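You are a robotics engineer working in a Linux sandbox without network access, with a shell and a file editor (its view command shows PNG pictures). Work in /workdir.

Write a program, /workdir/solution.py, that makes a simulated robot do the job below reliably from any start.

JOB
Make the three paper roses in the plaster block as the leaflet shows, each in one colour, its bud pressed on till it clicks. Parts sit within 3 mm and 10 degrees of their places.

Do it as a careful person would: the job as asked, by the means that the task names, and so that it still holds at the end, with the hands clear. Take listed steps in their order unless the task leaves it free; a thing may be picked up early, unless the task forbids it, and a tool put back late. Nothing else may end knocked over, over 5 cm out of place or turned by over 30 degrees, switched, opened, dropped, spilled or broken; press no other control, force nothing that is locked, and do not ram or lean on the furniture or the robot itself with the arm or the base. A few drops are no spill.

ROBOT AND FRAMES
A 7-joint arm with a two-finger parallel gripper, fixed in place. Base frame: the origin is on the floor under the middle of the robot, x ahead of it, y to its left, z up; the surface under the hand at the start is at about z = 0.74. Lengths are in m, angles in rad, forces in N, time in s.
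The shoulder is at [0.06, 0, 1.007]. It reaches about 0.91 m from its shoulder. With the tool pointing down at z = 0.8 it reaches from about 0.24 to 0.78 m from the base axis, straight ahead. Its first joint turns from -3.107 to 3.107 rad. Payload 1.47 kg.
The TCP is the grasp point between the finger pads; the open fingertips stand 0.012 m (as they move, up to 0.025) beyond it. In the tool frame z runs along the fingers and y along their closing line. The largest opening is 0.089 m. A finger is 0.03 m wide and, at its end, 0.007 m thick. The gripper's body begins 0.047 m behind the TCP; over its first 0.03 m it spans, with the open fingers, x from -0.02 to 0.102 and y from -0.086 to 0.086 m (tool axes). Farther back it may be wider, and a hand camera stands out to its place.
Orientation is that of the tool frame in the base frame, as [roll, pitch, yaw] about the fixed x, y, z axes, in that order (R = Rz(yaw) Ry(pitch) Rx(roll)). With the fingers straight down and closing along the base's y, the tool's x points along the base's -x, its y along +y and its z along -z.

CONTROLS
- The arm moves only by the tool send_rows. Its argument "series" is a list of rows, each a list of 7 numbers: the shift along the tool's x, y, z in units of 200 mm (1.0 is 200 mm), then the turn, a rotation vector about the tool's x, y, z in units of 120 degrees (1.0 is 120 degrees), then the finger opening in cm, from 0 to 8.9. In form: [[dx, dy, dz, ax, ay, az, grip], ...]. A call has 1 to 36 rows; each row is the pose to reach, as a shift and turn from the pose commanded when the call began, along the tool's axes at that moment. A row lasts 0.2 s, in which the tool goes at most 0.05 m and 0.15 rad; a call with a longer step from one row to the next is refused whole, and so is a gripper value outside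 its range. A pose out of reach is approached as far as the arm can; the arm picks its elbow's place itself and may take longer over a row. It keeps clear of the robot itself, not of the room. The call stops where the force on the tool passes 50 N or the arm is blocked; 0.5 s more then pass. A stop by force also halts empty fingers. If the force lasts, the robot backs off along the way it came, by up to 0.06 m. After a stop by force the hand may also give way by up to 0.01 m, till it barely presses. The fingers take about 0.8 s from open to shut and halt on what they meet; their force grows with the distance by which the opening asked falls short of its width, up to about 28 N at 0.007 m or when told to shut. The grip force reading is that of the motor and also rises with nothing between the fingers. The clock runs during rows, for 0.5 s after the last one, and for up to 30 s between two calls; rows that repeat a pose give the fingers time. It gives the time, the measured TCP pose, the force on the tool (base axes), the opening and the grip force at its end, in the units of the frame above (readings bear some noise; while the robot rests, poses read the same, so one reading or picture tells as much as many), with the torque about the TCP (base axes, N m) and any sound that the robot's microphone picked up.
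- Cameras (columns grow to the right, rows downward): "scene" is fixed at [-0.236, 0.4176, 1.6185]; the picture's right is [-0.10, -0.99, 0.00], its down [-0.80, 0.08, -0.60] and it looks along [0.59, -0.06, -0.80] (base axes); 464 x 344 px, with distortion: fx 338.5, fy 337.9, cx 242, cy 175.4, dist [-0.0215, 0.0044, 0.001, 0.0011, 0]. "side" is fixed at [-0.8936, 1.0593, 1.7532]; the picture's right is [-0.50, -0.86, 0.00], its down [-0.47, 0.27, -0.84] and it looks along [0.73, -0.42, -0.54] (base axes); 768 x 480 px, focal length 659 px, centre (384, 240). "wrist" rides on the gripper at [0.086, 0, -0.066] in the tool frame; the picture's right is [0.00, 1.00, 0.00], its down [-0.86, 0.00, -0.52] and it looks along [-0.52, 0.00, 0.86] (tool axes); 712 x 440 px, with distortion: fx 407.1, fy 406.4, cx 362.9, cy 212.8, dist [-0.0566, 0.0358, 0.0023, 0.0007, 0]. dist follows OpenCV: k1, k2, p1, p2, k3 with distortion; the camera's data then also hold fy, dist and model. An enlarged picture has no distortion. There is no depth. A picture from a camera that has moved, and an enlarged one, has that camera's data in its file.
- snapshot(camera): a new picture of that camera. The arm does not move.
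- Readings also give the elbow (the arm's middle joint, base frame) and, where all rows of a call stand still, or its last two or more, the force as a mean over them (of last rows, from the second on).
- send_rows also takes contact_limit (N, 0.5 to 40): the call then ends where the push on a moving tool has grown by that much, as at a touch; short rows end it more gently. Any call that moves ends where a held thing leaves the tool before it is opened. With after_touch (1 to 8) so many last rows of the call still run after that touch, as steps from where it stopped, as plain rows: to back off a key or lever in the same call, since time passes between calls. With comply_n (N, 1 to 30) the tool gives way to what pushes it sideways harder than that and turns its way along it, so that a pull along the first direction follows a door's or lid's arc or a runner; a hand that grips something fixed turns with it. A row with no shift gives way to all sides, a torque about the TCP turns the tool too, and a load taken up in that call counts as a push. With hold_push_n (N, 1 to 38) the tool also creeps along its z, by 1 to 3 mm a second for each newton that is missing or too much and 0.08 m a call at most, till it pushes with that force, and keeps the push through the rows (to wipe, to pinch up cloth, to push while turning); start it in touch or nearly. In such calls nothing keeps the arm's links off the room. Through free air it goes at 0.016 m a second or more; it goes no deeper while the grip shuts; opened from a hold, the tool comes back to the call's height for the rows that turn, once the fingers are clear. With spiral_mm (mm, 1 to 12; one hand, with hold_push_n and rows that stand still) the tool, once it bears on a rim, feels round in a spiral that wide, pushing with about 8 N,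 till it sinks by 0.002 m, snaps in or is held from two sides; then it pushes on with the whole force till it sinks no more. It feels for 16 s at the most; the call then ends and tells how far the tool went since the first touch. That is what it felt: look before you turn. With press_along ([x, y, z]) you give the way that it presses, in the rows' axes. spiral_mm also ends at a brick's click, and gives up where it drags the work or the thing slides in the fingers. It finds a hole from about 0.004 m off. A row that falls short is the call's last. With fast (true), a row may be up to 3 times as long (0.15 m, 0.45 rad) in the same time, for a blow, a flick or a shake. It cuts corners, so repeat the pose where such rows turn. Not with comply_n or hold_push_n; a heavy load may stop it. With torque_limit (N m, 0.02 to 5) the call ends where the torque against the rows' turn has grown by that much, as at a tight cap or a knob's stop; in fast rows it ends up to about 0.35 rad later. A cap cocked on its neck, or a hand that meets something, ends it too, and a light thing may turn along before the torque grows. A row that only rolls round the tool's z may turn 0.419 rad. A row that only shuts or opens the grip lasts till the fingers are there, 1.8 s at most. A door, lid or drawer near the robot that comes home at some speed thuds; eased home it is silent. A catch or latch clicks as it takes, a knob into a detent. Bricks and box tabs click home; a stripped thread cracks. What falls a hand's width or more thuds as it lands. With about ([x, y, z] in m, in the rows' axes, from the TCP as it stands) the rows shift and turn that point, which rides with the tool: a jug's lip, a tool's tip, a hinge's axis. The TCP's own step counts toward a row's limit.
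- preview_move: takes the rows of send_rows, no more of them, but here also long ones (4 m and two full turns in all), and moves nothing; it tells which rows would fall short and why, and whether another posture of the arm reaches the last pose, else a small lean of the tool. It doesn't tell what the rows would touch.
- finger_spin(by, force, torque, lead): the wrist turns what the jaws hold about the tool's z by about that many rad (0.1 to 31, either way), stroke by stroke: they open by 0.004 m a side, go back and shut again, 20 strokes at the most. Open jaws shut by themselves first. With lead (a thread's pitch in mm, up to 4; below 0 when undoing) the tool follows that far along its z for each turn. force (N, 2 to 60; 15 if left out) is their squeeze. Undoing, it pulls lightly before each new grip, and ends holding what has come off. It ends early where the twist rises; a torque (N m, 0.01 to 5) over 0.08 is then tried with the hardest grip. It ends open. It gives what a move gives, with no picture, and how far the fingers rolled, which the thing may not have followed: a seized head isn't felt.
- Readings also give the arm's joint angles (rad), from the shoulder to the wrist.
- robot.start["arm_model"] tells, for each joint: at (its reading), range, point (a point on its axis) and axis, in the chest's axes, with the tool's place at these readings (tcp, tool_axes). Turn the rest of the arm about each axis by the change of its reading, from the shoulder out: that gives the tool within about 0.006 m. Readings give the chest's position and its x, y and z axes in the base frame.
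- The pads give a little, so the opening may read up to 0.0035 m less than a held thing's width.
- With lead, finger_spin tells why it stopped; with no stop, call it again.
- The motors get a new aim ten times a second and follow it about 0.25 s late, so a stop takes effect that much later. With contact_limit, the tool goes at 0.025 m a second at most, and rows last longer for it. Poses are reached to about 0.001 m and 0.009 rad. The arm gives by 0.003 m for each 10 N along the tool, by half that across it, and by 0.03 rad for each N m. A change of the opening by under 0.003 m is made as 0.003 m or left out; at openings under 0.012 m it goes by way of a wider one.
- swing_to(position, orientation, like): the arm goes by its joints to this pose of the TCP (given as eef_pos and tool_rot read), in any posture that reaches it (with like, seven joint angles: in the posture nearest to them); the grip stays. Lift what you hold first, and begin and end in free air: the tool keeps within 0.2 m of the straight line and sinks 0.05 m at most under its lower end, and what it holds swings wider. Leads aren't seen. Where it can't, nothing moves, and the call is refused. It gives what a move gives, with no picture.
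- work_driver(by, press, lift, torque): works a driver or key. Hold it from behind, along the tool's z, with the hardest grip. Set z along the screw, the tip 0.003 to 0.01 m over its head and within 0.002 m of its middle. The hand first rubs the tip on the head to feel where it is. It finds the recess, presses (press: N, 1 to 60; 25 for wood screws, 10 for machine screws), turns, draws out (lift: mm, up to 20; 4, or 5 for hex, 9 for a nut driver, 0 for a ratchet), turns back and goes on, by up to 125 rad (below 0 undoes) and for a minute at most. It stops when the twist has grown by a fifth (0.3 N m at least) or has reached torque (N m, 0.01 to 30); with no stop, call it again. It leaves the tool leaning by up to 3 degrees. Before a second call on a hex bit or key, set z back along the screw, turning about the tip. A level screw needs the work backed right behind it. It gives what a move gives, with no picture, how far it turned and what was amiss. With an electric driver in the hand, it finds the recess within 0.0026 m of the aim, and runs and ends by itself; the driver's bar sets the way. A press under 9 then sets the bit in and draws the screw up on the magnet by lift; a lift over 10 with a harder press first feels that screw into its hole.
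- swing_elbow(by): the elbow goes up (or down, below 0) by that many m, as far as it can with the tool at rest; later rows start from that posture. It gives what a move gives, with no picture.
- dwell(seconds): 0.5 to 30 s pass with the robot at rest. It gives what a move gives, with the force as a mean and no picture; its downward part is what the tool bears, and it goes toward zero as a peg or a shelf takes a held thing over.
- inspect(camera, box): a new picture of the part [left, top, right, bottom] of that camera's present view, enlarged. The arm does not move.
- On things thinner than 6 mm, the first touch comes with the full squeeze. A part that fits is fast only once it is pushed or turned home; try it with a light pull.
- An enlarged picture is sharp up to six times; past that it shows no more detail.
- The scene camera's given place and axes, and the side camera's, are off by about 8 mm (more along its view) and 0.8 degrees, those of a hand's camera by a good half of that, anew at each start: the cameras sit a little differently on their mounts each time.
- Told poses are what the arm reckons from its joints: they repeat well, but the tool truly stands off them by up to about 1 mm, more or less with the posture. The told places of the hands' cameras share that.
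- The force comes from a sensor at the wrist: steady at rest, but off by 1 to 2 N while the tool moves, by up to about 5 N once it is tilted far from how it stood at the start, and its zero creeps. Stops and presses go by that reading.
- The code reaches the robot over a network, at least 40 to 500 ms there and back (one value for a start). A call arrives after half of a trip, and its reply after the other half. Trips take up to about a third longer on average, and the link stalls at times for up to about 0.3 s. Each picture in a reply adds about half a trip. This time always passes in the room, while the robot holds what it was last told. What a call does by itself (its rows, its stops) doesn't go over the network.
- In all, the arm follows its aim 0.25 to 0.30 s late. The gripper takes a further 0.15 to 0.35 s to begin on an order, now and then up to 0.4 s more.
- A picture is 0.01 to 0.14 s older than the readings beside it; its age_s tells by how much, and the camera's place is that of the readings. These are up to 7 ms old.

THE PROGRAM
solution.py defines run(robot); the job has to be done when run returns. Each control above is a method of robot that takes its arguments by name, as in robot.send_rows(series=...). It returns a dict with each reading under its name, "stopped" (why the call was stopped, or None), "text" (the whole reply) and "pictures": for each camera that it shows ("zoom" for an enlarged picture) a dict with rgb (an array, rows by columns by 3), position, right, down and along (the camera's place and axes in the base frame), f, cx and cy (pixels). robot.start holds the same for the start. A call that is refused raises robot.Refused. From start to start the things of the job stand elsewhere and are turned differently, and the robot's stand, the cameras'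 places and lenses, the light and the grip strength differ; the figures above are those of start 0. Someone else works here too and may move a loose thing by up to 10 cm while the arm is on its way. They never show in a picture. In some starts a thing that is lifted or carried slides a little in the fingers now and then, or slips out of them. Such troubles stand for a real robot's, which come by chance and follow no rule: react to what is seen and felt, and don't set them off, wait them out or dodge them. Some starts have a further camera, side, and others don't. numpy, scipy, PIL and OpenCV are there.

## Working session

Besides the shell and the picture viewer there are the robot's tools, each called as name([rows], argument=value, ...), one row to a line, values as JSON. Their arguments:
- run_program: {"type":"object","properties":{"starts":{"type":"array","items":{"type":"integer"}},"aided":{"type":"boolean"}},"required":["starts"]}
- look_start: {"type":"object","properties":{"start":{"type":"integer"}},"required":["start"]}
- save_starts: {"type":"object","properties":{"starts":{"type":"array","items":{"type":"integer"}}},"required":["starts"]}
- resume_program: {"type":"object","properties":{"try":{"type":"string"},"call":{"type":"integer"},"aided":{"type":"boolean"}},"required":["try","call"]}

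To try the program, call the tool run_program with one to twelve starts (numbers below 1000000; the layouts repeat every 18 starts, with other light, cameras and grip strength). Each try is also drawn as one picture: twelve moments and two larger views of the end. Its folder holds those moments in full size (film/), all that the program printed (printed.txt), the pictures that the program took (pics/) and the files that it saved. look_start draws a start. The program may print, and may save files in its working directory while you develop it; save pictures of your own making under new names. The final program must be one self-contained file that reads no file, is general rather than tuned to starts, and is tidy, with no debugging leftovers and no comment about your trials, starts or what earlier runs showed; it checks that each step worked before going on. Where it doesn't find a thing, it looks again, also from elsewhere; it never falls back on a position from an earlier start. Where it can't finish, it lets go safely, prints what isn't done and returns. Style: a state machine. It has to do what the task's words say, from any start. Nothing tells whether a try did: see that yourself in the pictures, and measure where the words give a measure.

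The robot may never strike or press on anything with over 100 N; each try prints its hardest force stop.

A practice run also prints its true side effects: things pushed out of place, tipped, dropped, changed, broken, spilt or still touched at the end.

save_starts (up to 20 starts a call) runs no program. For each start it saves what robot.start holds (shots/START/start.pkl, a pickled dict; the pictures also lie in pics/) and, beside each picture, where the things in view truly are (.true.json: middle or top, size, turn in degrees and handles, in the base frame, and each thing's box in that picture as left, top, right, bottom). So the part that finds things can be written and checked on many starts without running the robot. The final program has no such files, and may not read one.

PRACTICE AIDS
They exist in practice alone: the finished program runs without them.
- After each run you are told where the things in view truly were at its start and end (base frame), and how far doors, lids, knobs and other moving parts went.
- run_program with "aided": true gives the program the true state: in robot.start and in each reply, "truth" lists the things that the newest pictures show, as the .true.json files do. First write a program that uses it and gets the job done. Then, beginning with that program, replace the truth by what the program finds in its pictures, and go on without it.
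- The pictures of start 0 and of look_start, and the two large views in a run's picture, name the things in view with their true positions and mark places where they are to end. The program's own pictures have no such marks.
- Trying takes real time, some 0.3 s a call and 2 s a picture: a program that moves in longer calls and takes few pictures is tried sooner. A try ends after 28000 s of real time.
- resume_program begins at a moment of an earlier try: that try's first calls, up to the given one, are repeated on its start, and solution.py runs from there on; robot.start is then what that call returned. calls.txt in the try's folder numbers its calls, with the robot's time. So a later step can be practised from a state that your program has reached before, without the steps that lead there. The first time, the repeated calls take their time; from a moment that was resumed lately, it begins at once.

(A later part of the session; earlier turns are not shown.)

```bash
cd /workdir && cat src/b_shapes.py src/d_fit.py; cut -c1-260 src/c_parts.py
```

```text
# ---------------------------------------------------------------- shapes of the things

def samples(line, spacing=2.5):
    """Evenly spaced points of a polyline and its direction at each."""
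    line = np.asarray(line, float)
    run = np.r_[0, np.cumsum(np.linalg.norm(np.diff(line, axis=0), axis=1))]
    marks = np.linspace(0, run[-1], 2 * max(1, int(round(run[-1] / spacing))) + 1)
    points = np.column_stack([np.interp(marks, run, line[:, k]) for k in range(3)])
    return points[1::2], unit(points[2::2] - points[:-2:2])


def circle(radius, height, x=0.0, count=24):
    angles = np.linspace(0, 2 * np.pi, count, endpoint=False)
    ring = np.column_stack([np.cos(angles), np.sin(angles), 0 * angles])
    return radius * ring + [x, 0, height], np.cross(Z, ring)


class Shape:
    """A part that is round about its z axis, with further outlines. The origin is its underside."""

    period = 2 * np.pi
    limb_weight = 1.0

    def __init__(self, name, profile, outlines=(), details=()):
        self.name = name
        self.profile = np.array(profile, float)
        self.height = self.profile[-1, 1]
        curves = [*outlines, *details]
        self.points = np.concatenate([np.zeros((0, 3))] + [c[0] for c in curves])
        self.tangents = np.concatenate([np.zeros((0, 3))] + [c[1] for c in curves])
        self.is_detail = np.arange(len(self.points)) >= sum(len(c[0]) for c in outlines)
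        rows, slopes = samples(np.insert(self.profile, 1, 0, axis=1), 1.5)
        turns = np.array([turn(Z * a) for a in np.linspace(0, 2 * np.pi, 37)])
        self.surface = np.einsum("aij,rj->rai", turns, rows)
        self.normals = np.einsum("aij,rj->rai", turns, np.cross(Y, slopes))
        self.middle = Z * (self.profile[0, 1] + self.height) / 2

    @cached_property
    def skin(self):
        """Points that span the part."""
        surface = self.surface[::2, :-1:3].reshape(-1, 3)
        return np.r_[surface[self.covers(surface)], self.points[::2]]

    @cached_property
    def radius(self):
        return np.linalg.norm(self.skin - self.middle, axis=1).max()

    def covers(self, points):
        """Whether the wall is there at these points of the round surface."""
        return np.ones(points.shape[:-1], bool)

    def wall(self, points):
        """The part's radius at the height and in the direction of these points."""
        return np.interp(points[..., 2], self.profile[:, 1], self.profile[:, 0], left=0, right=0)

    def rays(self, points, eye):
        return points[:, None] + np.arange(1.5, 50, 1.5)[:, None] * unit(eye - points)[:, None]

    def hides(self, points, eye):
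        path = self.rays(points, eye)
        return np.any(np.hypot(path[..., 0], path[..., 1]) < self.wall(path) - 0.3, axis=1)

    def limb(self, eye):
        """Where the round surface turns away from the eye, with its normals there."""
        grid = np.concatenate([self.surface, self.normals], axis=-1)
        facing = np.sum((eye - self.surface) * self.normals, axis=-1)
        found = []
        for first, second in ((np.s_[:-1, :-1], np.s_[1:, :-1]), (np.s_[:, :-1], np.s_[:, 1:])):
            a, b = facing[first], facing[second]
            flips = a * b < 0
            share = (a[flips] / (a[flips] - b[flips]))[:, None]
            found.append(grid[first][flips] * (1 - share) + grid[second][flips] * share)
        found = np.concatenate(found)
        found = found[self.covers(found[:, :3])]
        return found[:, :3], unit(found[:, 3:])

    def edges(self, eye):
        """Edges seen from the eye: points, normals across the line of sight, weights, detail flags."""
        limb, outward = self.limb(eye)
        points = np.r_[self.points, limb]
        normals = np.r_[unit(np.cross(self.tangents, self.points - eye)), outward]
        weights = np.r_[np.ones(len(self.points)), np.full(len(limb), self.limb_weight)]
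        detail = np.r_[self.is_detail, np.zeros(len(limb), bool)]
        seen = ~self.hides(points + np.r_[0 * self.points, 0.5 * outward], eye)
        return points[seen], normals[seen], weights[seen], detail[seen]


class Bowl(Shape):
    """Six petals round a hub. One petal's rim is given as (angle in degrees, radius, height)."""

    period = np.pi / 3
    limb_weight = 0.3
    HUB = 5.0

    def __init__(self, name, profile, rim):
        angles, radii, heights = np.array(rim, float).T
        self.rim = angles * DEG, heights
        self.span = radii.max()
        petals = [np.column_stack([radii * np.cos(a), radii * np.sin(a), heights])
                  for a in angles * DEG + self.period * np.arange(6)[:, None]]
        super().__init__(name, profile, [samples(petal, self.span / 12) for petal in petals],
                         [circle(5.47, self.HUB), circle(2.58, self.HUB, count=16)])

    def covers(self, points):
        angle = wrap(np.arctan2(points[..., 1], points[..., 0]), self.period)
        return points[..., 2] < np.interp(angle, *self.rim)

    def hides(self, points, eye):
        path = self.rays(points, eye)
        radius, height = np.hypot(path[..., 0], path[..., 1]), path[..., 2]
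        inside = radius < np.interp(height, self.profile[:, 1], self.profile[:, 0], left=0)
        which, step = np.nonzero(inside[:, 1:] != inside[:, :-1])
        crossing = (path[which, step] + path[which, step + 1]) / 2
        hidden = np.any((radius < 5.3) & (height > 0) & (height < self.HUB - 0.2), axis=1)
        hidden[which[self.covers(crossing - 0.5 * Z)]] = True
        return hidden


class Roll(Shape):
    """A round body that ends in a rolled strip. The strip's top is given every 30 degrees from its outer end."""

    def __init__(self, name, profile, pitch, tops):
        self.outer, self.shoulder = profile[-1]
        self.pitch, self.tops = pitch, (np.arange(len(tops)) * 30 * DEG, tops)
        angles = np.linspace(0, self.tops[0][-1], 41)
        radii = self.outer - pitch * angles / (2 * np.pi)
        edge = np.column_stack([radii * np.cos(angles), radii * np.sin(angles), np.interp(angles, *self.tops)])
        rim = circle(self.outer, self.shoulder)
        super().__init__(name, [*profile, (self.outer, max(tops))], [circle(*profile[0]), samples(edge, 1.8)],
                         [(rim[0][13:], rim[1][13:]), samples([rim[0][0], edge[0]], 1.0)])
        strip = self.surface[:, 0, 2] > self.shoulder
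        self.surface[strip, :, :2] *= 1 - pitch / self.outer * np.linspace(0, 1, 37)[:, None]

    def covers(self, points):
        return points[..., 2] < np.interp(np.arctan2(points[..., 1], points[..., 0]) % (2 * np.pi), *self.tops)

    def wall(self, points):
        turns = np.arctan2(points[..., 1], points[..., 0]) / (2 * np.pi) % 1
        return (super().wall(points) - self.pitch * turns * (points[..., 2] > self.shoulder)) * self.covers(points)


class Slab(Shape):
    """A flat face given by its outlines alone."""

    period = np.pi

    def __init__(self, name, outlines, details=()):
        super().__init__(name, [(0, -1), (0, 0)], outlines, details)

    def covers(self, points):
        return np.zeros(points.shape[:-1], bool)


def leaf(base, tip, across, widths):
    """Outline of a flat leaf from its half widths along the midrib."""
    midrib = np.linspace(base, tip, len(widths))
    side = np.outer(widths, unit(across))
    return samples(np.r_[midrib[1:] + side[1:], (midrib - side)[-2:0:-1]])


def rectangle(x, y, spacing):
    corners = np.array([(x[0], y[0], 0), (x[1], y[0], 0), (x[1], y[1], 0), (x[0], y[1], 0)], float)
    return [samples([a, b], spacing) for a, b in zip(corners, np.roll(corners, -1, axis=0))]
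# ---------------------------------------------------------------- fitting shapes to pictures

Fit = namedtuple("Fit", "pose support detail count")
Prior = namedtuple("Prior", "pose axes spread")
COARSE, FINE = (6, 5, 4, 3, 2), (2, 1.5, 1, 0.8, 0.6)
CLOSE, WIDE = (3, 2.5, *FINE), (4, 3, 2.5, *FINE)


def find_edges(view, points, normals, reach, colour):
    """How far along each normal (mm) the picture shows an edge, how clearly, and where it can be seen."""
    if not len(points):
        return np.zeros(0), np.zeros(0), np.zeros(0, bool)
    pixels = view.project(points)
    across = view.project(points + normals) - pixels
    scale = np.maximum(np.linalg.norm(across, axis=1), 1e-3)
    across = across / scale[:, None]
    step = max(1.0, reach * np.median(scale) / 8)
    count = max(2, int(np.ceil(reach * np.median(scale) / step))) + 2
    ticks = step * np.arange(-count, count + 1)
    line = pixels[:, None] + ticks[:, None] * across[:, None]
    aside = 1.5 * step * (across[:, ::-1] * [1, -1])[:, None]
    values = sum(cv2.remap(view.smooth, np.float32(line + k * aside), None, cv2.INTER_LINEAR,
                           borderMode=cv2.BORDER_REPLICATE) for k in (-1, 0, 1)) / 3
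    change = values[:, 2:] - values[:, :-2]
    slope = np.linalg.norm(change, axis=2)
    before, here, after = slope[:, :-2], slope[:, 1:-1], slope[:, 2:]
    contrast = np.linalg.norm(change[:, 1:-1] / (values[:, 2:-2] + 25), axis=2)
    clarity = (here >= before) & (here >= after) & (contrast > 0.015)
    clarity = clarity * contrast / (contrast + 0.05)
    if colour is not None:
        clarity = clarity * np.where(view.sample(view.near(colour), line[:, 2:-2]), 1, 0.2)
    clarity = clarity * ~view.sample(view.covered, line[:, 2:-2], True)
    pick = np.arange(len(points)), np.argmax(clarity * np.exp(-0.5 * (ticks[2:-2] / ticks[-3]) ** 2), axis=1)
    bend = np.minimum(before - 2 * here + after, -1e-6)[pick]
    offset = ticks[2:-2][pick[1]] + step * np.clip(0.5 * (before - after)[pick] / bend, -0.5, 0.5)
    return offset / scale, clarity[pick], ~view.sample(view.covered, pixels, True)


def fit(shape, colour, views, pose, reaches=FINE, prior=None, squeezed=False, screens=()):
    """Moves a shape till its edges lie on those of the pictures.

    Each view's camera may be a little off its told place. A squeezed part may be narrower along the
    fingers' closing line. Screens are (shape, pose) pairs that may hide the part. The result tells
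    which share of all edges and of the details was found in place.
    """
    colour = None if shape is STEM else colour
    prior = prior or Prior(pose, np.eye(3), [15, 15, 15, 0.5, 0.5, 0.5])
    closing, extras = views[0].tool.R[:, 1], np.zeros(1 + 3 * len(views))
    pull = np.eye(6 + len(extras))
    pull[:3, :3] = pull[3:6, 3:6] = prior.axes.T
    pull /= np.r_[prior.spread, 0.04 if squeezed else 1e-6, [0.3 if len(views) > 1 else 1e-6] * 3 * len(views)][:, None]
    for reach in reaches:
        centre, data = pose(shape.middle), []
        for k, view in enumerate(views):
            eye = view.camera.p
            points, normals, weights, detail = shape.edges(pose.local(eye))
            points, normals = pose(points), normals @ pose.R.T
            arms = points - centre
            points += extras[0] * np.outer(arms @ closing, closing) + extras[1 + 3 * k:4 + 3 * k]
            offsets, clarity, seen = find_edges(view, points, normals, reach, colour)
            for screen, place in screens:
                seen &= ~screen.hides(place.local(points), place.local(eye))
            data.append(np.column_stack([offsets, clarity, weights, detail, normals, np.cross(arms, normals),
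                                         (arms @ closing) * (normals @ closing),
                                         np.kron(np.eye(len(views))[k], normals)])[seen])
        data = np.concatenate(data)
        (offsets, clarity, weights, detail), J = data[:, :4].T, data[:, 4:]
        away = np.r_[centre - prior.pose(shape.middle), turn_vector(pose.R @ prior.pose.R.T), extras]
        step = 0 * away
        for tolerance in reach * np.array([0.6, 0.4, 0.3]):
            trust = weights * clarity / (1 + ((offsets - J @ step) / tolerance) ** 2) / (0.1 + 0.4 * reach) ** 2
            step = np.linalg.solve(J.T * trust @ J + pull.T @ pull, J.T * trust @ offsets - pull.T @ pull @ away)
        R = turn(step[3:6]) @ pose.R
        pose, extras = Pose(centre + step[:3] - R @ shape.middle, R), extras + step[6:]
    tolerance = max(0.15, 0.55 / views[0].scale(centre)) + 0.2 * reach
    hits = weights * np.minimum(2.5 * clarity, 1) * np.exp(-0.5 * ((offsets - J @ step) / tolerance) ** 2)
    return Fit(pose, hits.sum() / (weights.sum() + 3), hits @ detail / (detail.sum() + 3), len(hits))


def colour_share(shape, colour, views, pose):
    """The share of a part's outline area that shows its colour, in the view where it is least."""
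    points = pose(shape.middle + 0.8 * (shape.skin - shape.middle))
    classes = [view.sample(view.classes, view.project(points)) for view in views]
    return min(np.sum(c == colour) / (np.sum(c != HIDDEN) + 3) for c in classes)


def merit(result):
    return result.support + 0.3 * result.detail


def recognise(shape, colour, views, middle):
    """Best fit of a loose part near a point, tried from many attitudes, the likely ones first."""
    def start(R):
        return Pose(middle - R @ shape.middle, R)

    if isinstance(shape, Bowl):
        groups = [[(0, 1), (25, 6)], [(50, 10), (75, 12), (100, 12)], [(125, 10), (150, 6), (180, 1)]]
        spins = np.array([0, 20, -20]) * DEG
    else:
        groups = [[(90, 18)], [(0, 1), (65, 12), (115, 12)]]
        spins = np.arange(0, 360, 20) * DEG
    best = None
    for group in groups:
        attitudes = [turn(heading(side) * tilt * DEG) for tilt, count in group
                     for side in np.arange(count) * 2 * np.pi / count]
        rough = sorted((fit(shape, colour, views, start(R), COARSE) for R in attitudes), key=merit)[-4:]
        fine = [fit(shape, colour, views, Pose(r.pose.p, r.pose.R @ turn(Z * spin)), CLOSE)
                for r in rough for spin in spins]
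        best = max(fine + [best] * (best is not None), key=merit)
        if best.support > 0.7:
            break
    return best


def recognise_standing(views, foot):
    """Best fit of a stem that stands about upright on a point."""
    def attempt(pose, reaches):
        return fit(STEM, None, views, pose, reaches, Prior(pose, np.eye(3), [4, 4, 2, 0.02, 0.02, 0.5]))

    rough = sorted((attempt(Pose(foot, turn(Z * spin)), COARSE) for spin in np.arange(0, 360, 30) * DEG), key=merit)
    return max((attempt(r.pose, FINE) for r in rough[-3:]), key=merit)


def recognise_held(shape, colour, view, pose, opening):
    """Best fit of a part in the fingers. Unless it is plainly as before, it is sought slid and swivelled."""
    def attempt(start, reaches):
        prior = Prior(start, view.tool.R, [2, 0.7, 1.5, 0.1 if shape is BUD else 0.03, 0.08, 0.06])
        return fit(shape, colour, [view], start, reaches, prior, isinstance(shape, Bowl))

    best = attempt(pose, WIDE)
    if best.support > (0.66 if shape is STEM else 0.78):
        return best
    pads = view.tool * Pose((finger_reach(opening) - 6) * Z)
    swivel = 5 / np.linalg.norm(pose(shape.skin) - pads.p, axis=1).max()
    starts = [pads * Pose([x, 0, z], turn(Y * k * swivel)) * pads.inverse() * pose
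              for x, z, k in itertools.product((-6, 0, 6), (-4, 1, 6), range(-4, 5))]
    rough = sorted((attempt(start, COARSE[1:]) for start in starts), key=merit)[-4:] + [best]
    spins = {BUD: range(-60, 61, 15), STEM: (-15, 0, 15)}.get(shape, (-8, 0, 8))
    return max([best] + [attempt(r.pose * Pose(0 * Z, turn(Z * spin * DEG)), CLOSE) for r in rough for spin in spins],
               key=merit)
CALYX = Bowl("calyx", [(5.5, 0), (10, 0.7), (14.6, 2), (19.5, 4.1), (23.7, 7.5), (26.6, 10)],
             [(-28.3, 14.6, 2), (-22.3, 17.2, 3), (-16.8, 19.5, 4.1), (-11.3, 21.8, 5.6), (-5.3, 24, 7.5),
              (0.7, 26.4, 9.8), (6.7, 24, 7.5), (12.7, 21.8, 5.6), (18.2, 19.5, 4.1), (23.7, 17.2, 3),
              (29.7, 14.6, 2)])
LARGE = Bowl("large ring", [(5.5, 0), (12, 1.5), (17.6, 4), (21.3, 7.2), (25.5, 12), (28.7, 18)],
             [(-36.6, 23.7, 10.7), (-30.6, 25.7, 13.6), (-23.6, 27, 15.8), (-16.6, 27.9, 17.1), (-6.6, 28.5, 17.9),
              (3.4, 28.7, 18), (13.4, 28.5, 17.3), (23.4, 27.7, 15.5), (30.4, 26.6, 13.3), (34, 25.8, 11.8)])
MEDIUM = Bowl("medium ring", [(5.5, 0), (10.3, 1.8), (14.9, 5), (17.8, 9), (19.8, 14.5), (22.2, 20)],
              [(-35, 19, 13.9), (-29, 20, 16.3), (-23, 20.9, 18.1), (-16, 21.5, 19.2), (-7, 22, 20), (2, 22.2, 20),
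               (11, 22.2, 19.7), (20, 21.9, 18.6), (27, 21.3, 17.1), (33, 20.6, 15.1)])
SMALL = Bowl("small ring", [(5.5, 0), (7.8, 2), (10.9, 5.5), (12.8, 10), (13.9, 15), (15.2, 20.4)],
             [(-36, 12.9, 15), (-30, 13.5, 17.3), (-23, 14.1, 18.8), (-17, 14.6, 19.8), (-7, 15, 20.4), (3, 15.2, 20.4),
              (13, 15.25, 20), (23, 14.9, 18.7), (29, 14.4, 17.1), (33, 14.2, 15.8)])
BUD = Roll("bud", [(5.42, 0), (7.72, 7), (7.72, 20)], 1.56,
           [25.6, 26.3, 26.1, 24.8, 24.9, 25.8, 26.5, 26.3, 25.3, 24.9, 26.2, 27, 26.8, 26, 25.9])
LEAF = [0, 5.2, 8.4, 9.7, 8.9, 6.7, 3.6, 0]
STEM = Shape("stem", [(2, 0), (3, 2.5), (3, 97.5), (6.5, 105.5), (6.5, 108), (2, 108.1), (2, 135.5), (0.9, 139)],
             [circle(6.5, 108), circle(2, 0, count=12), circle(0.9, 139, count=8)],
             [leaf((0.5, 0, 45.8), (29.9, 0, 63.9), (-0.23, 1, 0.39), LEAF),
              leaf((-0.5, 0, 55.8), (-29.9, 0, 73.9), (0.23, -1, 0.39), LEAF)])
SPIKE = Shape("spike", [(2, 112), (2, 135.5), (0.9, 139)], [circle(0.9, 139, count=8)])
COLLAR = 108.0
HOLES = np.array([-80.0, 0.0, 80.0])
BLOCK_SIZE = np.array([236.0, 58.0, 50.0])
BLOCK = Slab("block", rectangle((-118, 118), (-29, 29), 5), [circle(3.5, 0, x, 16) for x in HOLES])
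LEAFLET_SIZE = np.array([420.0, 335.0])
LEAFLET_SLOPE = 60 * DEG
LEAFLET = Slab("leaflet", rectangle((-210, 210), (0, 335), 10))
MAT_THICKNESS = 6.0
```

```bash
cd /workdir && cat src/e_survey.py src/f_bench.py
```

```text
# ---------------------------------------------------------------- finding things on the bench

class Mosaic:
    """Colour classes of several views, laid on level planes of a grid."""

    def __init__(self, views, low, high, cell):
        self.views, self.low, self.cell = views, np.array(low, float), cell
        self.shape = tuple(np.int32((np.array(high) - low) / cell))

    def place(self, index):
        return self.low + self.cell * np.array(index)

    def layers(self, height):
        """What each view shows at the cells of a plane."""
        corners = np.float32(list(itertools.product(*[(0, 20)] * 2)))
        for view in self.views:
            middle = (view.on_plane(view.centre, height)[:2] - self.low) / self.cell
            cells = np.float32(corners + np.rint(middle))
            pixels = view.project(np.column_stack([self.place(cells), np.full(4, height)]))
            warp = cv2.getPerspectiveTransform(cells[:, ::-1].copy(), np.float32(pixels))
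            yield cv2.warpPerspective(view.classes, warp, self.shape[::-1],
                                      flags=cv2.INTER_NEAREST | cv2.WARP_INVERSE_MAP)

    def shares(self, height):
        """For each class, the share of the views that show it at each cell of a plane."""
        counts = np.zeros((8, *self.shape), np.float32)
        for layer in self.layers(height):
            counts += layer == np.arange(8)[:, None, None]
        counts[HIDDEN] = 0
        return counts / np.maximum(counts.sum(axis=0), min(2, len(self.views)))

    def match(self, image, template, radius, angles):
        """Best place and turn of a template, a function of its own coordinates, and its score."""
        ticks = self.cell * np.arange(-int(radius / self.cell), int(radius / self.cell) + 1)
        x, y = np.meshgrid(ticks, ticks, indexing="ij")
        best = -np.inf, None, None
        for angle in angles:
            kernel = template(x * np.cos(angle) + y * np.sin(angle), y * np.cos(angle) - x * np.sin(angle))
            score = cv2.filter2D(image, -1, np.float32(kernel), borderType=cv2.BORDER_CONSTANT)
            peak = np.unravel_index(score.argmax(), score.shape)
            if score[peak] > best[0]:
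                best = score[peak], self.place(peak), angle
        return best


def bench_mosaic(views, cell):
    return Mosaic(views, (-300, -900), (1100, 1000), cell)


def local_mosaic(views, centre, reach, cell):
    return Mosaic(views, centre[:2] - reach, centre[:2] + reach, cell)


def disc(radius):
    return cv2.getStructuringElement(cv2.MORPH_ELLIPSE, [2 * int(radius) + 1] * 2)


def find_block(views, top):
    """Rough pose of the block's top face: a pale bar with nothing pale round it."""
    def bar(u, v):
        inner, outer = (abs(u) < 116) & (abs(v) < 27), (abs(u) < 140) & (abs(v) < 52)
        band = outer & ~((abs(u) < 124) & (abs(v) < 35))
        return inner / inner.sum() - band / band.sum()

    mosaic = bench_mosaic(views, 4.0)
    score, place, angle = mosaic.match(mosaic.shares(top)[CREAM], bar, 150, np.arange(0, 180, 4) * DEG)
    return Pose([*place, top], turn(Z * angle)) if score > 0.55 else None


def find_leaflet(views, block, table):
    """Pose of the leaflet's lower edge: a printed card near the block with bare table round its foot."""
    def card(u, v):
        inner = (abs(u) < 205) & (v > 4) & (v < 60)
        front = (abs(u) < 205) & (v < -4) & (v > -30)
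        sides = (abs(u) > 225) & (abs(u) < 260) & (v > -30) & (v < 40)
        return inner / inner.sum() - 0.5 * front / front.sum() - 0.5 * sides / sides.sum()

    mosaic = local_mosaic(views, block.p, 600, 6.0)
    shares = mosaic.shares(table + 4)
    paper = shares[[CREAM, PINK, RED]].sum(axis=0) - shares[[WOOD, MAT]].sum(axis=0)
    angles = np.arctan2(block.p[1], block.p[0]) + np.arange(-160, -20, 3) * DEG
    score, place, angle = mosaic.match(paper, card, 270, angles)
    if score < 1.35:
        return None
    rough = Pose([*place, table + 4], turn(Z * angle) @ turn(X * LEAFLET_SLOPE))
    prior = Prior(rough, turn(Z * angle), [10, 10, 1, 0.01, 0.01, 0.1])
    return fit(LEAFLET, CREAM, facing_views(views, rough.p, 4), rough, (15, 12, 8, 6, 4, 3), prior).pose


def facing_views(views, point, count):
    """The views that have a point nearest to their middle."""
    return sorted(views, key=lambda view: np.linalg.norm(view.project(point) - view.centre))[:count]


Spot = namedtuple("Spot", "colour middle radius standing")


def find_standing_stems(views, table):
    """Places where an upright line is green all along, and where a stem's shape fits."""
    mosaic = bench_mosaic(views, 2.0)
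    heights = table + np.array([36, 50, 80, 92, 104, 112])
    score = cv2.GaussianBlur(sum(mosaic.shares(z)[GREEN] for z in heights) / len(heights), (0, 0), 0.7)
    spots = []
    while score.max() > 0.55:
        peak = np.unravel_index(score.argmax(), score.shape)
        cv2.circle(score, [int(v) for v in peak[::-1]], 15, 0, -1)
        foot = np.r_[mosaic.place(peak), table + MAT_THICKNESS]
        found = recognise_standing(facing_views(views, foot + STEM.middle, 3), foot)
        if found.detail > 0.6:
            spots.append(Spot(GREEN, found.pose(STEM.middle), 30.0, True))
    return spots


def find_spots(mosaic, table):
    """Small patches of the parts' colours, each with the radius of the largest circle that it holds."""
    height, cell = table + 18, mosaic.cell
    shares, spots = mosaic.shares(height), []
    for colour in (GREEN, RED, CREAM, PINK):
        mask = cv2.morphologyEx(np.uint8(shares[colour] > 0.55), cv2.MORPH_OPEN, disc(2.5 / cell))
        mask = cv2.morphologyEx(mask, cv2.MORPH_CLOSE, disc(5 / cell))
        _, labels, stats, _ = cv2.connectedComponentsWithStats(mask)
        mask[stats[labels, cv2.CC_STAT_AREA] * cell ** 2 > 8000] = 0
        depth = cv2.distanceTransform(mask, cv2.DIST_L2, 5) * cell
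        room = cv2.GaussianBlur(depth, (0, 0), 3 / cell)
        while room.max() > 3.5:
            peak = np.unravel_index(room.argmax(), room.shape)
            spots.append(Spot(colour, np.r_[mosaic.place(peak), height], max(float(depth[peak]), 3.0), False))
            cv2.circle(room, [int(v) for v in peak[::-1]], int((1.2 * depth[peak] + 6) / cell), 0, -1)
    return spots


def find_hole(view, guess, reach):
    """Pixel of the dark spot on the pale block within so many mm of a guessed point, or None."""
    scale, pixel = view.scale(guess), view.project(guess)
    half = int((reach + 8) * scale)
    if not view.contains(pixel, half):
        return None
    corner = np.int32(pixel) - half
    window = np.s_[corner[1]:corner[1] + 2 * half + 1, corner[0]:corner[0] + 2 * half + 1]
    grey = view.smooth[window].mean(axis=2)
    ground = cv2.morphologyEx(grey, cv2.MORPH_CLOSE, np.ones([int(5 * scale) * 2 + 1] * 2))
    darkness = np.clip((0.9 - grey / np.maximum(ground, 1)) / 0.35, 0, 1)
    count, labels, stats, middles = cv2.connectedComponentsWithStats(np.uint8(darkness > 0.1))
    for k in sorted(range(1, count), key=lambda k: np.linalg.norm(middles[k] - half)):
        spot = cv2.dilate(np.uint8(labels == k), np.ones((3, 3))) > 0
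        around = (cv2.dilate(np.uint8(spot), np.ones([int(3 * scale) * 2 + 1] * 2)) > 0) & ~spot
        if (15 < darkness[spot].sum() / scale ** 2 < 70 and max(stats[k, 2:4]) < 11 * scale + 3
                and np.mean(view.classes[window][around] == CREAM) > 0.85):
            moments = cv2.moments(darkness * spot)
            return corner + np.array([moments["m10"], moments["m01"]]) / moments["m00"]
    return None


def calibrate(eye, views, block):
    """Sets the camera's mount from the block's holes; gives the block's pose, or None if too few agree."""
    def unpack(x):
        return (Pose(CAMERA.p + x[:3], turn(x[3:6]) @ CAMERA.R),
                Pose(block.p + x[6:9], turn(Z * x[9]) @ block.R))

    def misses(x):
        mount, top = unpack(x)
        errors = [view.project(top(hole * X), view.tool * mount) - pixel for view, hole, pixel in spots]
        return np.r_[np.ravel(errors) / 0.5, x / [6, 6, 6, 0.012, 0.012, 0.012, 20, 20, 4, 0.2]]

    x, top = np.zeros(10), block
    for reach in (16, 6):
        spots = [(view, hole, find_hole(view, top(hole * X), reach)) for view in views for hole in HOLES]
        spots = [spot for spot in spots if spot[2] is not None]
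        if len(spots) < 10:
            return None
        x = least_squares(misses, x, loss="soft_l1", x_scale=[1, 1, 1, .002, .002, .002, 1, 1, 1, .01]).x
        eye.mount, top = unpack(x)
    return top if np.median(abs(misses(x)[:-10])) < 1.5 else None
# ---------------------------------------------------------------- what is known of the bench

Part = namedtuple("Part", "shape colour pose")


def balls(points, radius):
    points = np.reshape(points, (-1, 3))
    return np.column_stack([points, np.broadcast_to(radius, len(points))])


def lattice(spacing, *spans):
    ticks = [np.linspace(low, high, int(np.ceil((high - low) / spacing)) + 1) for low, high in spans]
    return np.array(list(itertools.product(*ticks)))


ROBOT_BODY = np.r_[balls(lattice(35, (-125, -125), (180, 180), (740, 1500)), 35),
                   balls(lattice(35, (60, 60), (0, 0), (740, 1010)), 70)]


class Bench:
    """The places of the things, and the room that they leave for the hand. Obstacles are balls."""

    def __init__(self, block):
        self.block = block
        self.table = block.p[2] - BLOCK_SIZE[2]
        self.leaflet = None
        self.spots = []
        self.roses = [[], [], []]
        self.mosaic, self.mats, self.free = None, None, None

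    def update(self, views):
        """Maps the mats and the loose parts anew."""
        self.leaflet = find_leaflet(views, self.block, self.table) or self.leaflet
        self.blank(views)
        self.mosaic = bench_mosaic(views, 2.0)
        mat = np.uint8(self.mosaic.shares(self.table + MAT_THICKNESS)[MAT] > 0.7)
        self.free = cv2.morphologyEx(mat, cv2.MORPH_OPEN, disc(3))
        count, labels, stats, _ = cv2.connectedComponentsWithStats(self.free)
        self.mats = np.zeros_like(mat)
        for k in range(1, count):
            frame = cv2.minAreaRect(cv2.findNonZero(np.uint8(labels == k)))
            if stats[k, cv2.CC_STAT_AREA] > max(0.6 * np.prod(frame[1]), 8000):
                cv2.fillConvexPoly(self.mats, np.int32(np.rint(cv2.boxPoints(frame))), 1)
        self.mats = 2 * (cv2.distanceTransform(self.mats, cv2.DIST_L2, 5)
                         - cv2.distanceTransform(1 - self.mats, cv2.DIST_L2, 5))
        stems = find_standing_stems(views, self.table)
        for view in views:
            view.hide([stem.middle - STEM.middle + lattice(70, (-25, 25), (-25, 25), (45, 75)) for stem in stems],
                      GREEN)
        self.spots = stems + find_spots(self.mosaic, self.table)

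    def blank(self, views):
        """Takes the block, the roses and the leaflet out of the views' colour classes."""
        bodies = [self.block(lattice(300, (-121, 121), (-32, 32), (-50, 2)))]
        bodies += [part.pose(1.1 * (part.shape.skin - part.shape.middle) + part.shape.middle)
                   for rose in self.roses for part in rose]
        if self.leaflet:
            bodies.append(self.leaflet(lattice(500, (-214, 214), (-4, 345), (0, 0))))
            bodies.append(self.leaflet.p + lattice(500, (-214, 214), (0, 190), (0, 0))
                          @ (self.leaflet.R @ turn(-X * LEAFLET_SLOPE)).T)
        for view in views:
            view.hide(bodies)

    def on_mat(self, points):
        """How far points lie within the edge of a mat; below 0 outside."""
        index = np.rint((np.asarray(points)[..., :2] - self.mosaic.low) / self.mosaic.cell)
        index = np.clip(index, 0, np.array(self.mosaic.shape) - 1).astype(int)
        return self.mats[index[..., 0], index[..., 1]]

    def floor(self, points):
        return self.table + MAT_THICKNESS * (self.on_mat(points) > -2)

    def free_places(self, shoulder, radius):
        """A few places on the mats with room for a part, within easy reach."""
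        cells = self.mosaic.place(np.moveaxis(np.indices(self.mosaic.shape), 0, -1))
        room = cv2.distanceTransform(self.free, cv2.DIST_L2, 5) * self.mosaic.cell
        for spot in self.spots:
            room = np.minimum(room, np.linalg.norm(cells - spot.middle[:2], axis=2) - spot.radius)
        reach = np.linalg.norm(cells - shoulder[:2], axis=2)
        score = np.where(room > radius + 8, np.minimum(room, radius + 35) - 0.15 * abs(reach - 520), -np.inf)
        places = []
        while len(places) < 5 and score.max() > -np.inf:
            place = cells[np.unravel_index(score.argmax(), score.shape)]
            places.append(np.r_[place, self.table + MAT_THICKNESS])
            score[np.linalg.norm(cells - place, axis=2) < 60] = -np.inf
        return places

    def follow_block(self, views):
        """Takes the block, with its roses, to another place if the views show it better there."""
        def refine(pose):
            prior = Prior(pose, np.eye(3), [8, 8, 0.1, 1e-4, 1e-4, 0.1])
            return fit(BLOCK, None, facing_views(views, pose.p, 4), pose, (*COARSE, 1.5), prior)

        rough = find_block(views, self.block.p[2])
        if rough:
            change = wrap(rough.spin - self.block.spin, np.pi)
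            here, there = refine(self.block), refine(Pose(rough.p, turn(Z * change) @ self.block.R))
            best = max(here, there, key=merit).pose
            if best.distance(self.block) + 80 * best.angle(self.block) > 2.5:
                self.move_block(best)

    def move_block(self, block):
        change = block * self.block.inverse()
        self.roses = [[part._replace(pose=change * part.pose) for part in rose] for rose in self.roses]
        self.block = block

    def obstacles(self, without=None):
        """All that is known to stand on the table, but for the low things round a point."""
        shell = lattice(9, (-113, 113), (-24, 24), (-45, -5))
        shell = shell[(abs(shell[:, 0]) > 112) | (abs(shell[:, 1]) > 23) | (shell[:, 2] > -6)]
        found = [ROBOT_BODY, balls(self.block(shell), 10)]
        if self.leaflet:
            found.append(balls(self.leaflet(lattice(14, (-210, 210), (0, 335), (0, 0))), 13))
        found += [balls(part.pose(part.shape.skin), 0.3) for rose in self.roses for part in rose]
        for spot in self.spots:
            gap = np.inf if without is None else np.linalg.norm((spot.middle - without)[:2])
            if spot.standing and gap > 15:
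                found.append(balls(spot.middle + np.outer([-55, -10, 25, 45, 63], Z), [16, 36, 12, 12, 12]))
            elif not spot.standing and gap > 60 and self.on_mat(spot.middle) > -200:
                found.append(balls(spot.middle - 4 * Z, max(spot.radius, 11) + 6))
        return np.concatenate(found)

    def clutter(self, views, part):
        """Pegs, sockets and other parts that close views show round a part, as short posts."""
        middle = part.pose(part.shape.middle)
        mosaic = local_mosaic(views, middle, 66, 1.5)
        cells = mosaic.place(np.moveaxis(np.indices(mosaic.shape), 0, -1))
        cells = np.dstack([cells, np.full(mosaic.shape, self.table + 18)])
        outline = part.pose(part.shape.middle + 1.08 * (part.shape.skin - part.shape.middle))
        foreign, bare = np.zeros((2, *mosaic.shape), bool)
        for view in views:
            pixels = view.project(cells)
            classes = np.where(view.sample(view.outline_mask([outline]), pixels), HIDDEN,
                               view.sample(view.classes, pixels))
            wood = self.on_mat(view.on_plane(pixels, self.table + MAT_THICKNESS)) > 7
            thing = (classes >= GREEN) | (classes == WOOD) & wood
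            foreign |= thing
            bare |= ~thing & (classes != HIDDEN)
        posts = cv2.morphologyEx(np.uint8(foreign & ~bare), cv2.MORPH_OPEN, np.ones((3, 3))) > 0
        return balls([cells[::2, ::2][posts[::2, ::2]] + Z * z for z in (-8, 0, 7)], 3)

    def clearance(self, obstacles, tool, opening, load=None):
        """The least gap between the hand, with its load (points in the tool frame), and the things."""
        boxes = np.r_[finger_boxes(opening), BODY_BOXES]
        ends = tool(corners(boxes).reshape(-1, 3))
        if load is not None:
            boxes = np.r_[boxes, [np.column_stack([load.min(axis=0), load.max(axis=0)])]]
            ends = np.r_[ends, tool(load)]
        points = tool.local(obstacles[:, :3])
        near = cv2.inRange(points[:, None], boxes[..., 0].min(axis=0) - 60, boxes[..., 1].max(axis=0) + 60)[:, 0] > 0
        gaps = box_distance(points[near], boxes) - obstacles[near, 3]
        return min(np.min(ends[:, 2] - self.floor(ends)), np.min(gaps, initial=45.0))
```

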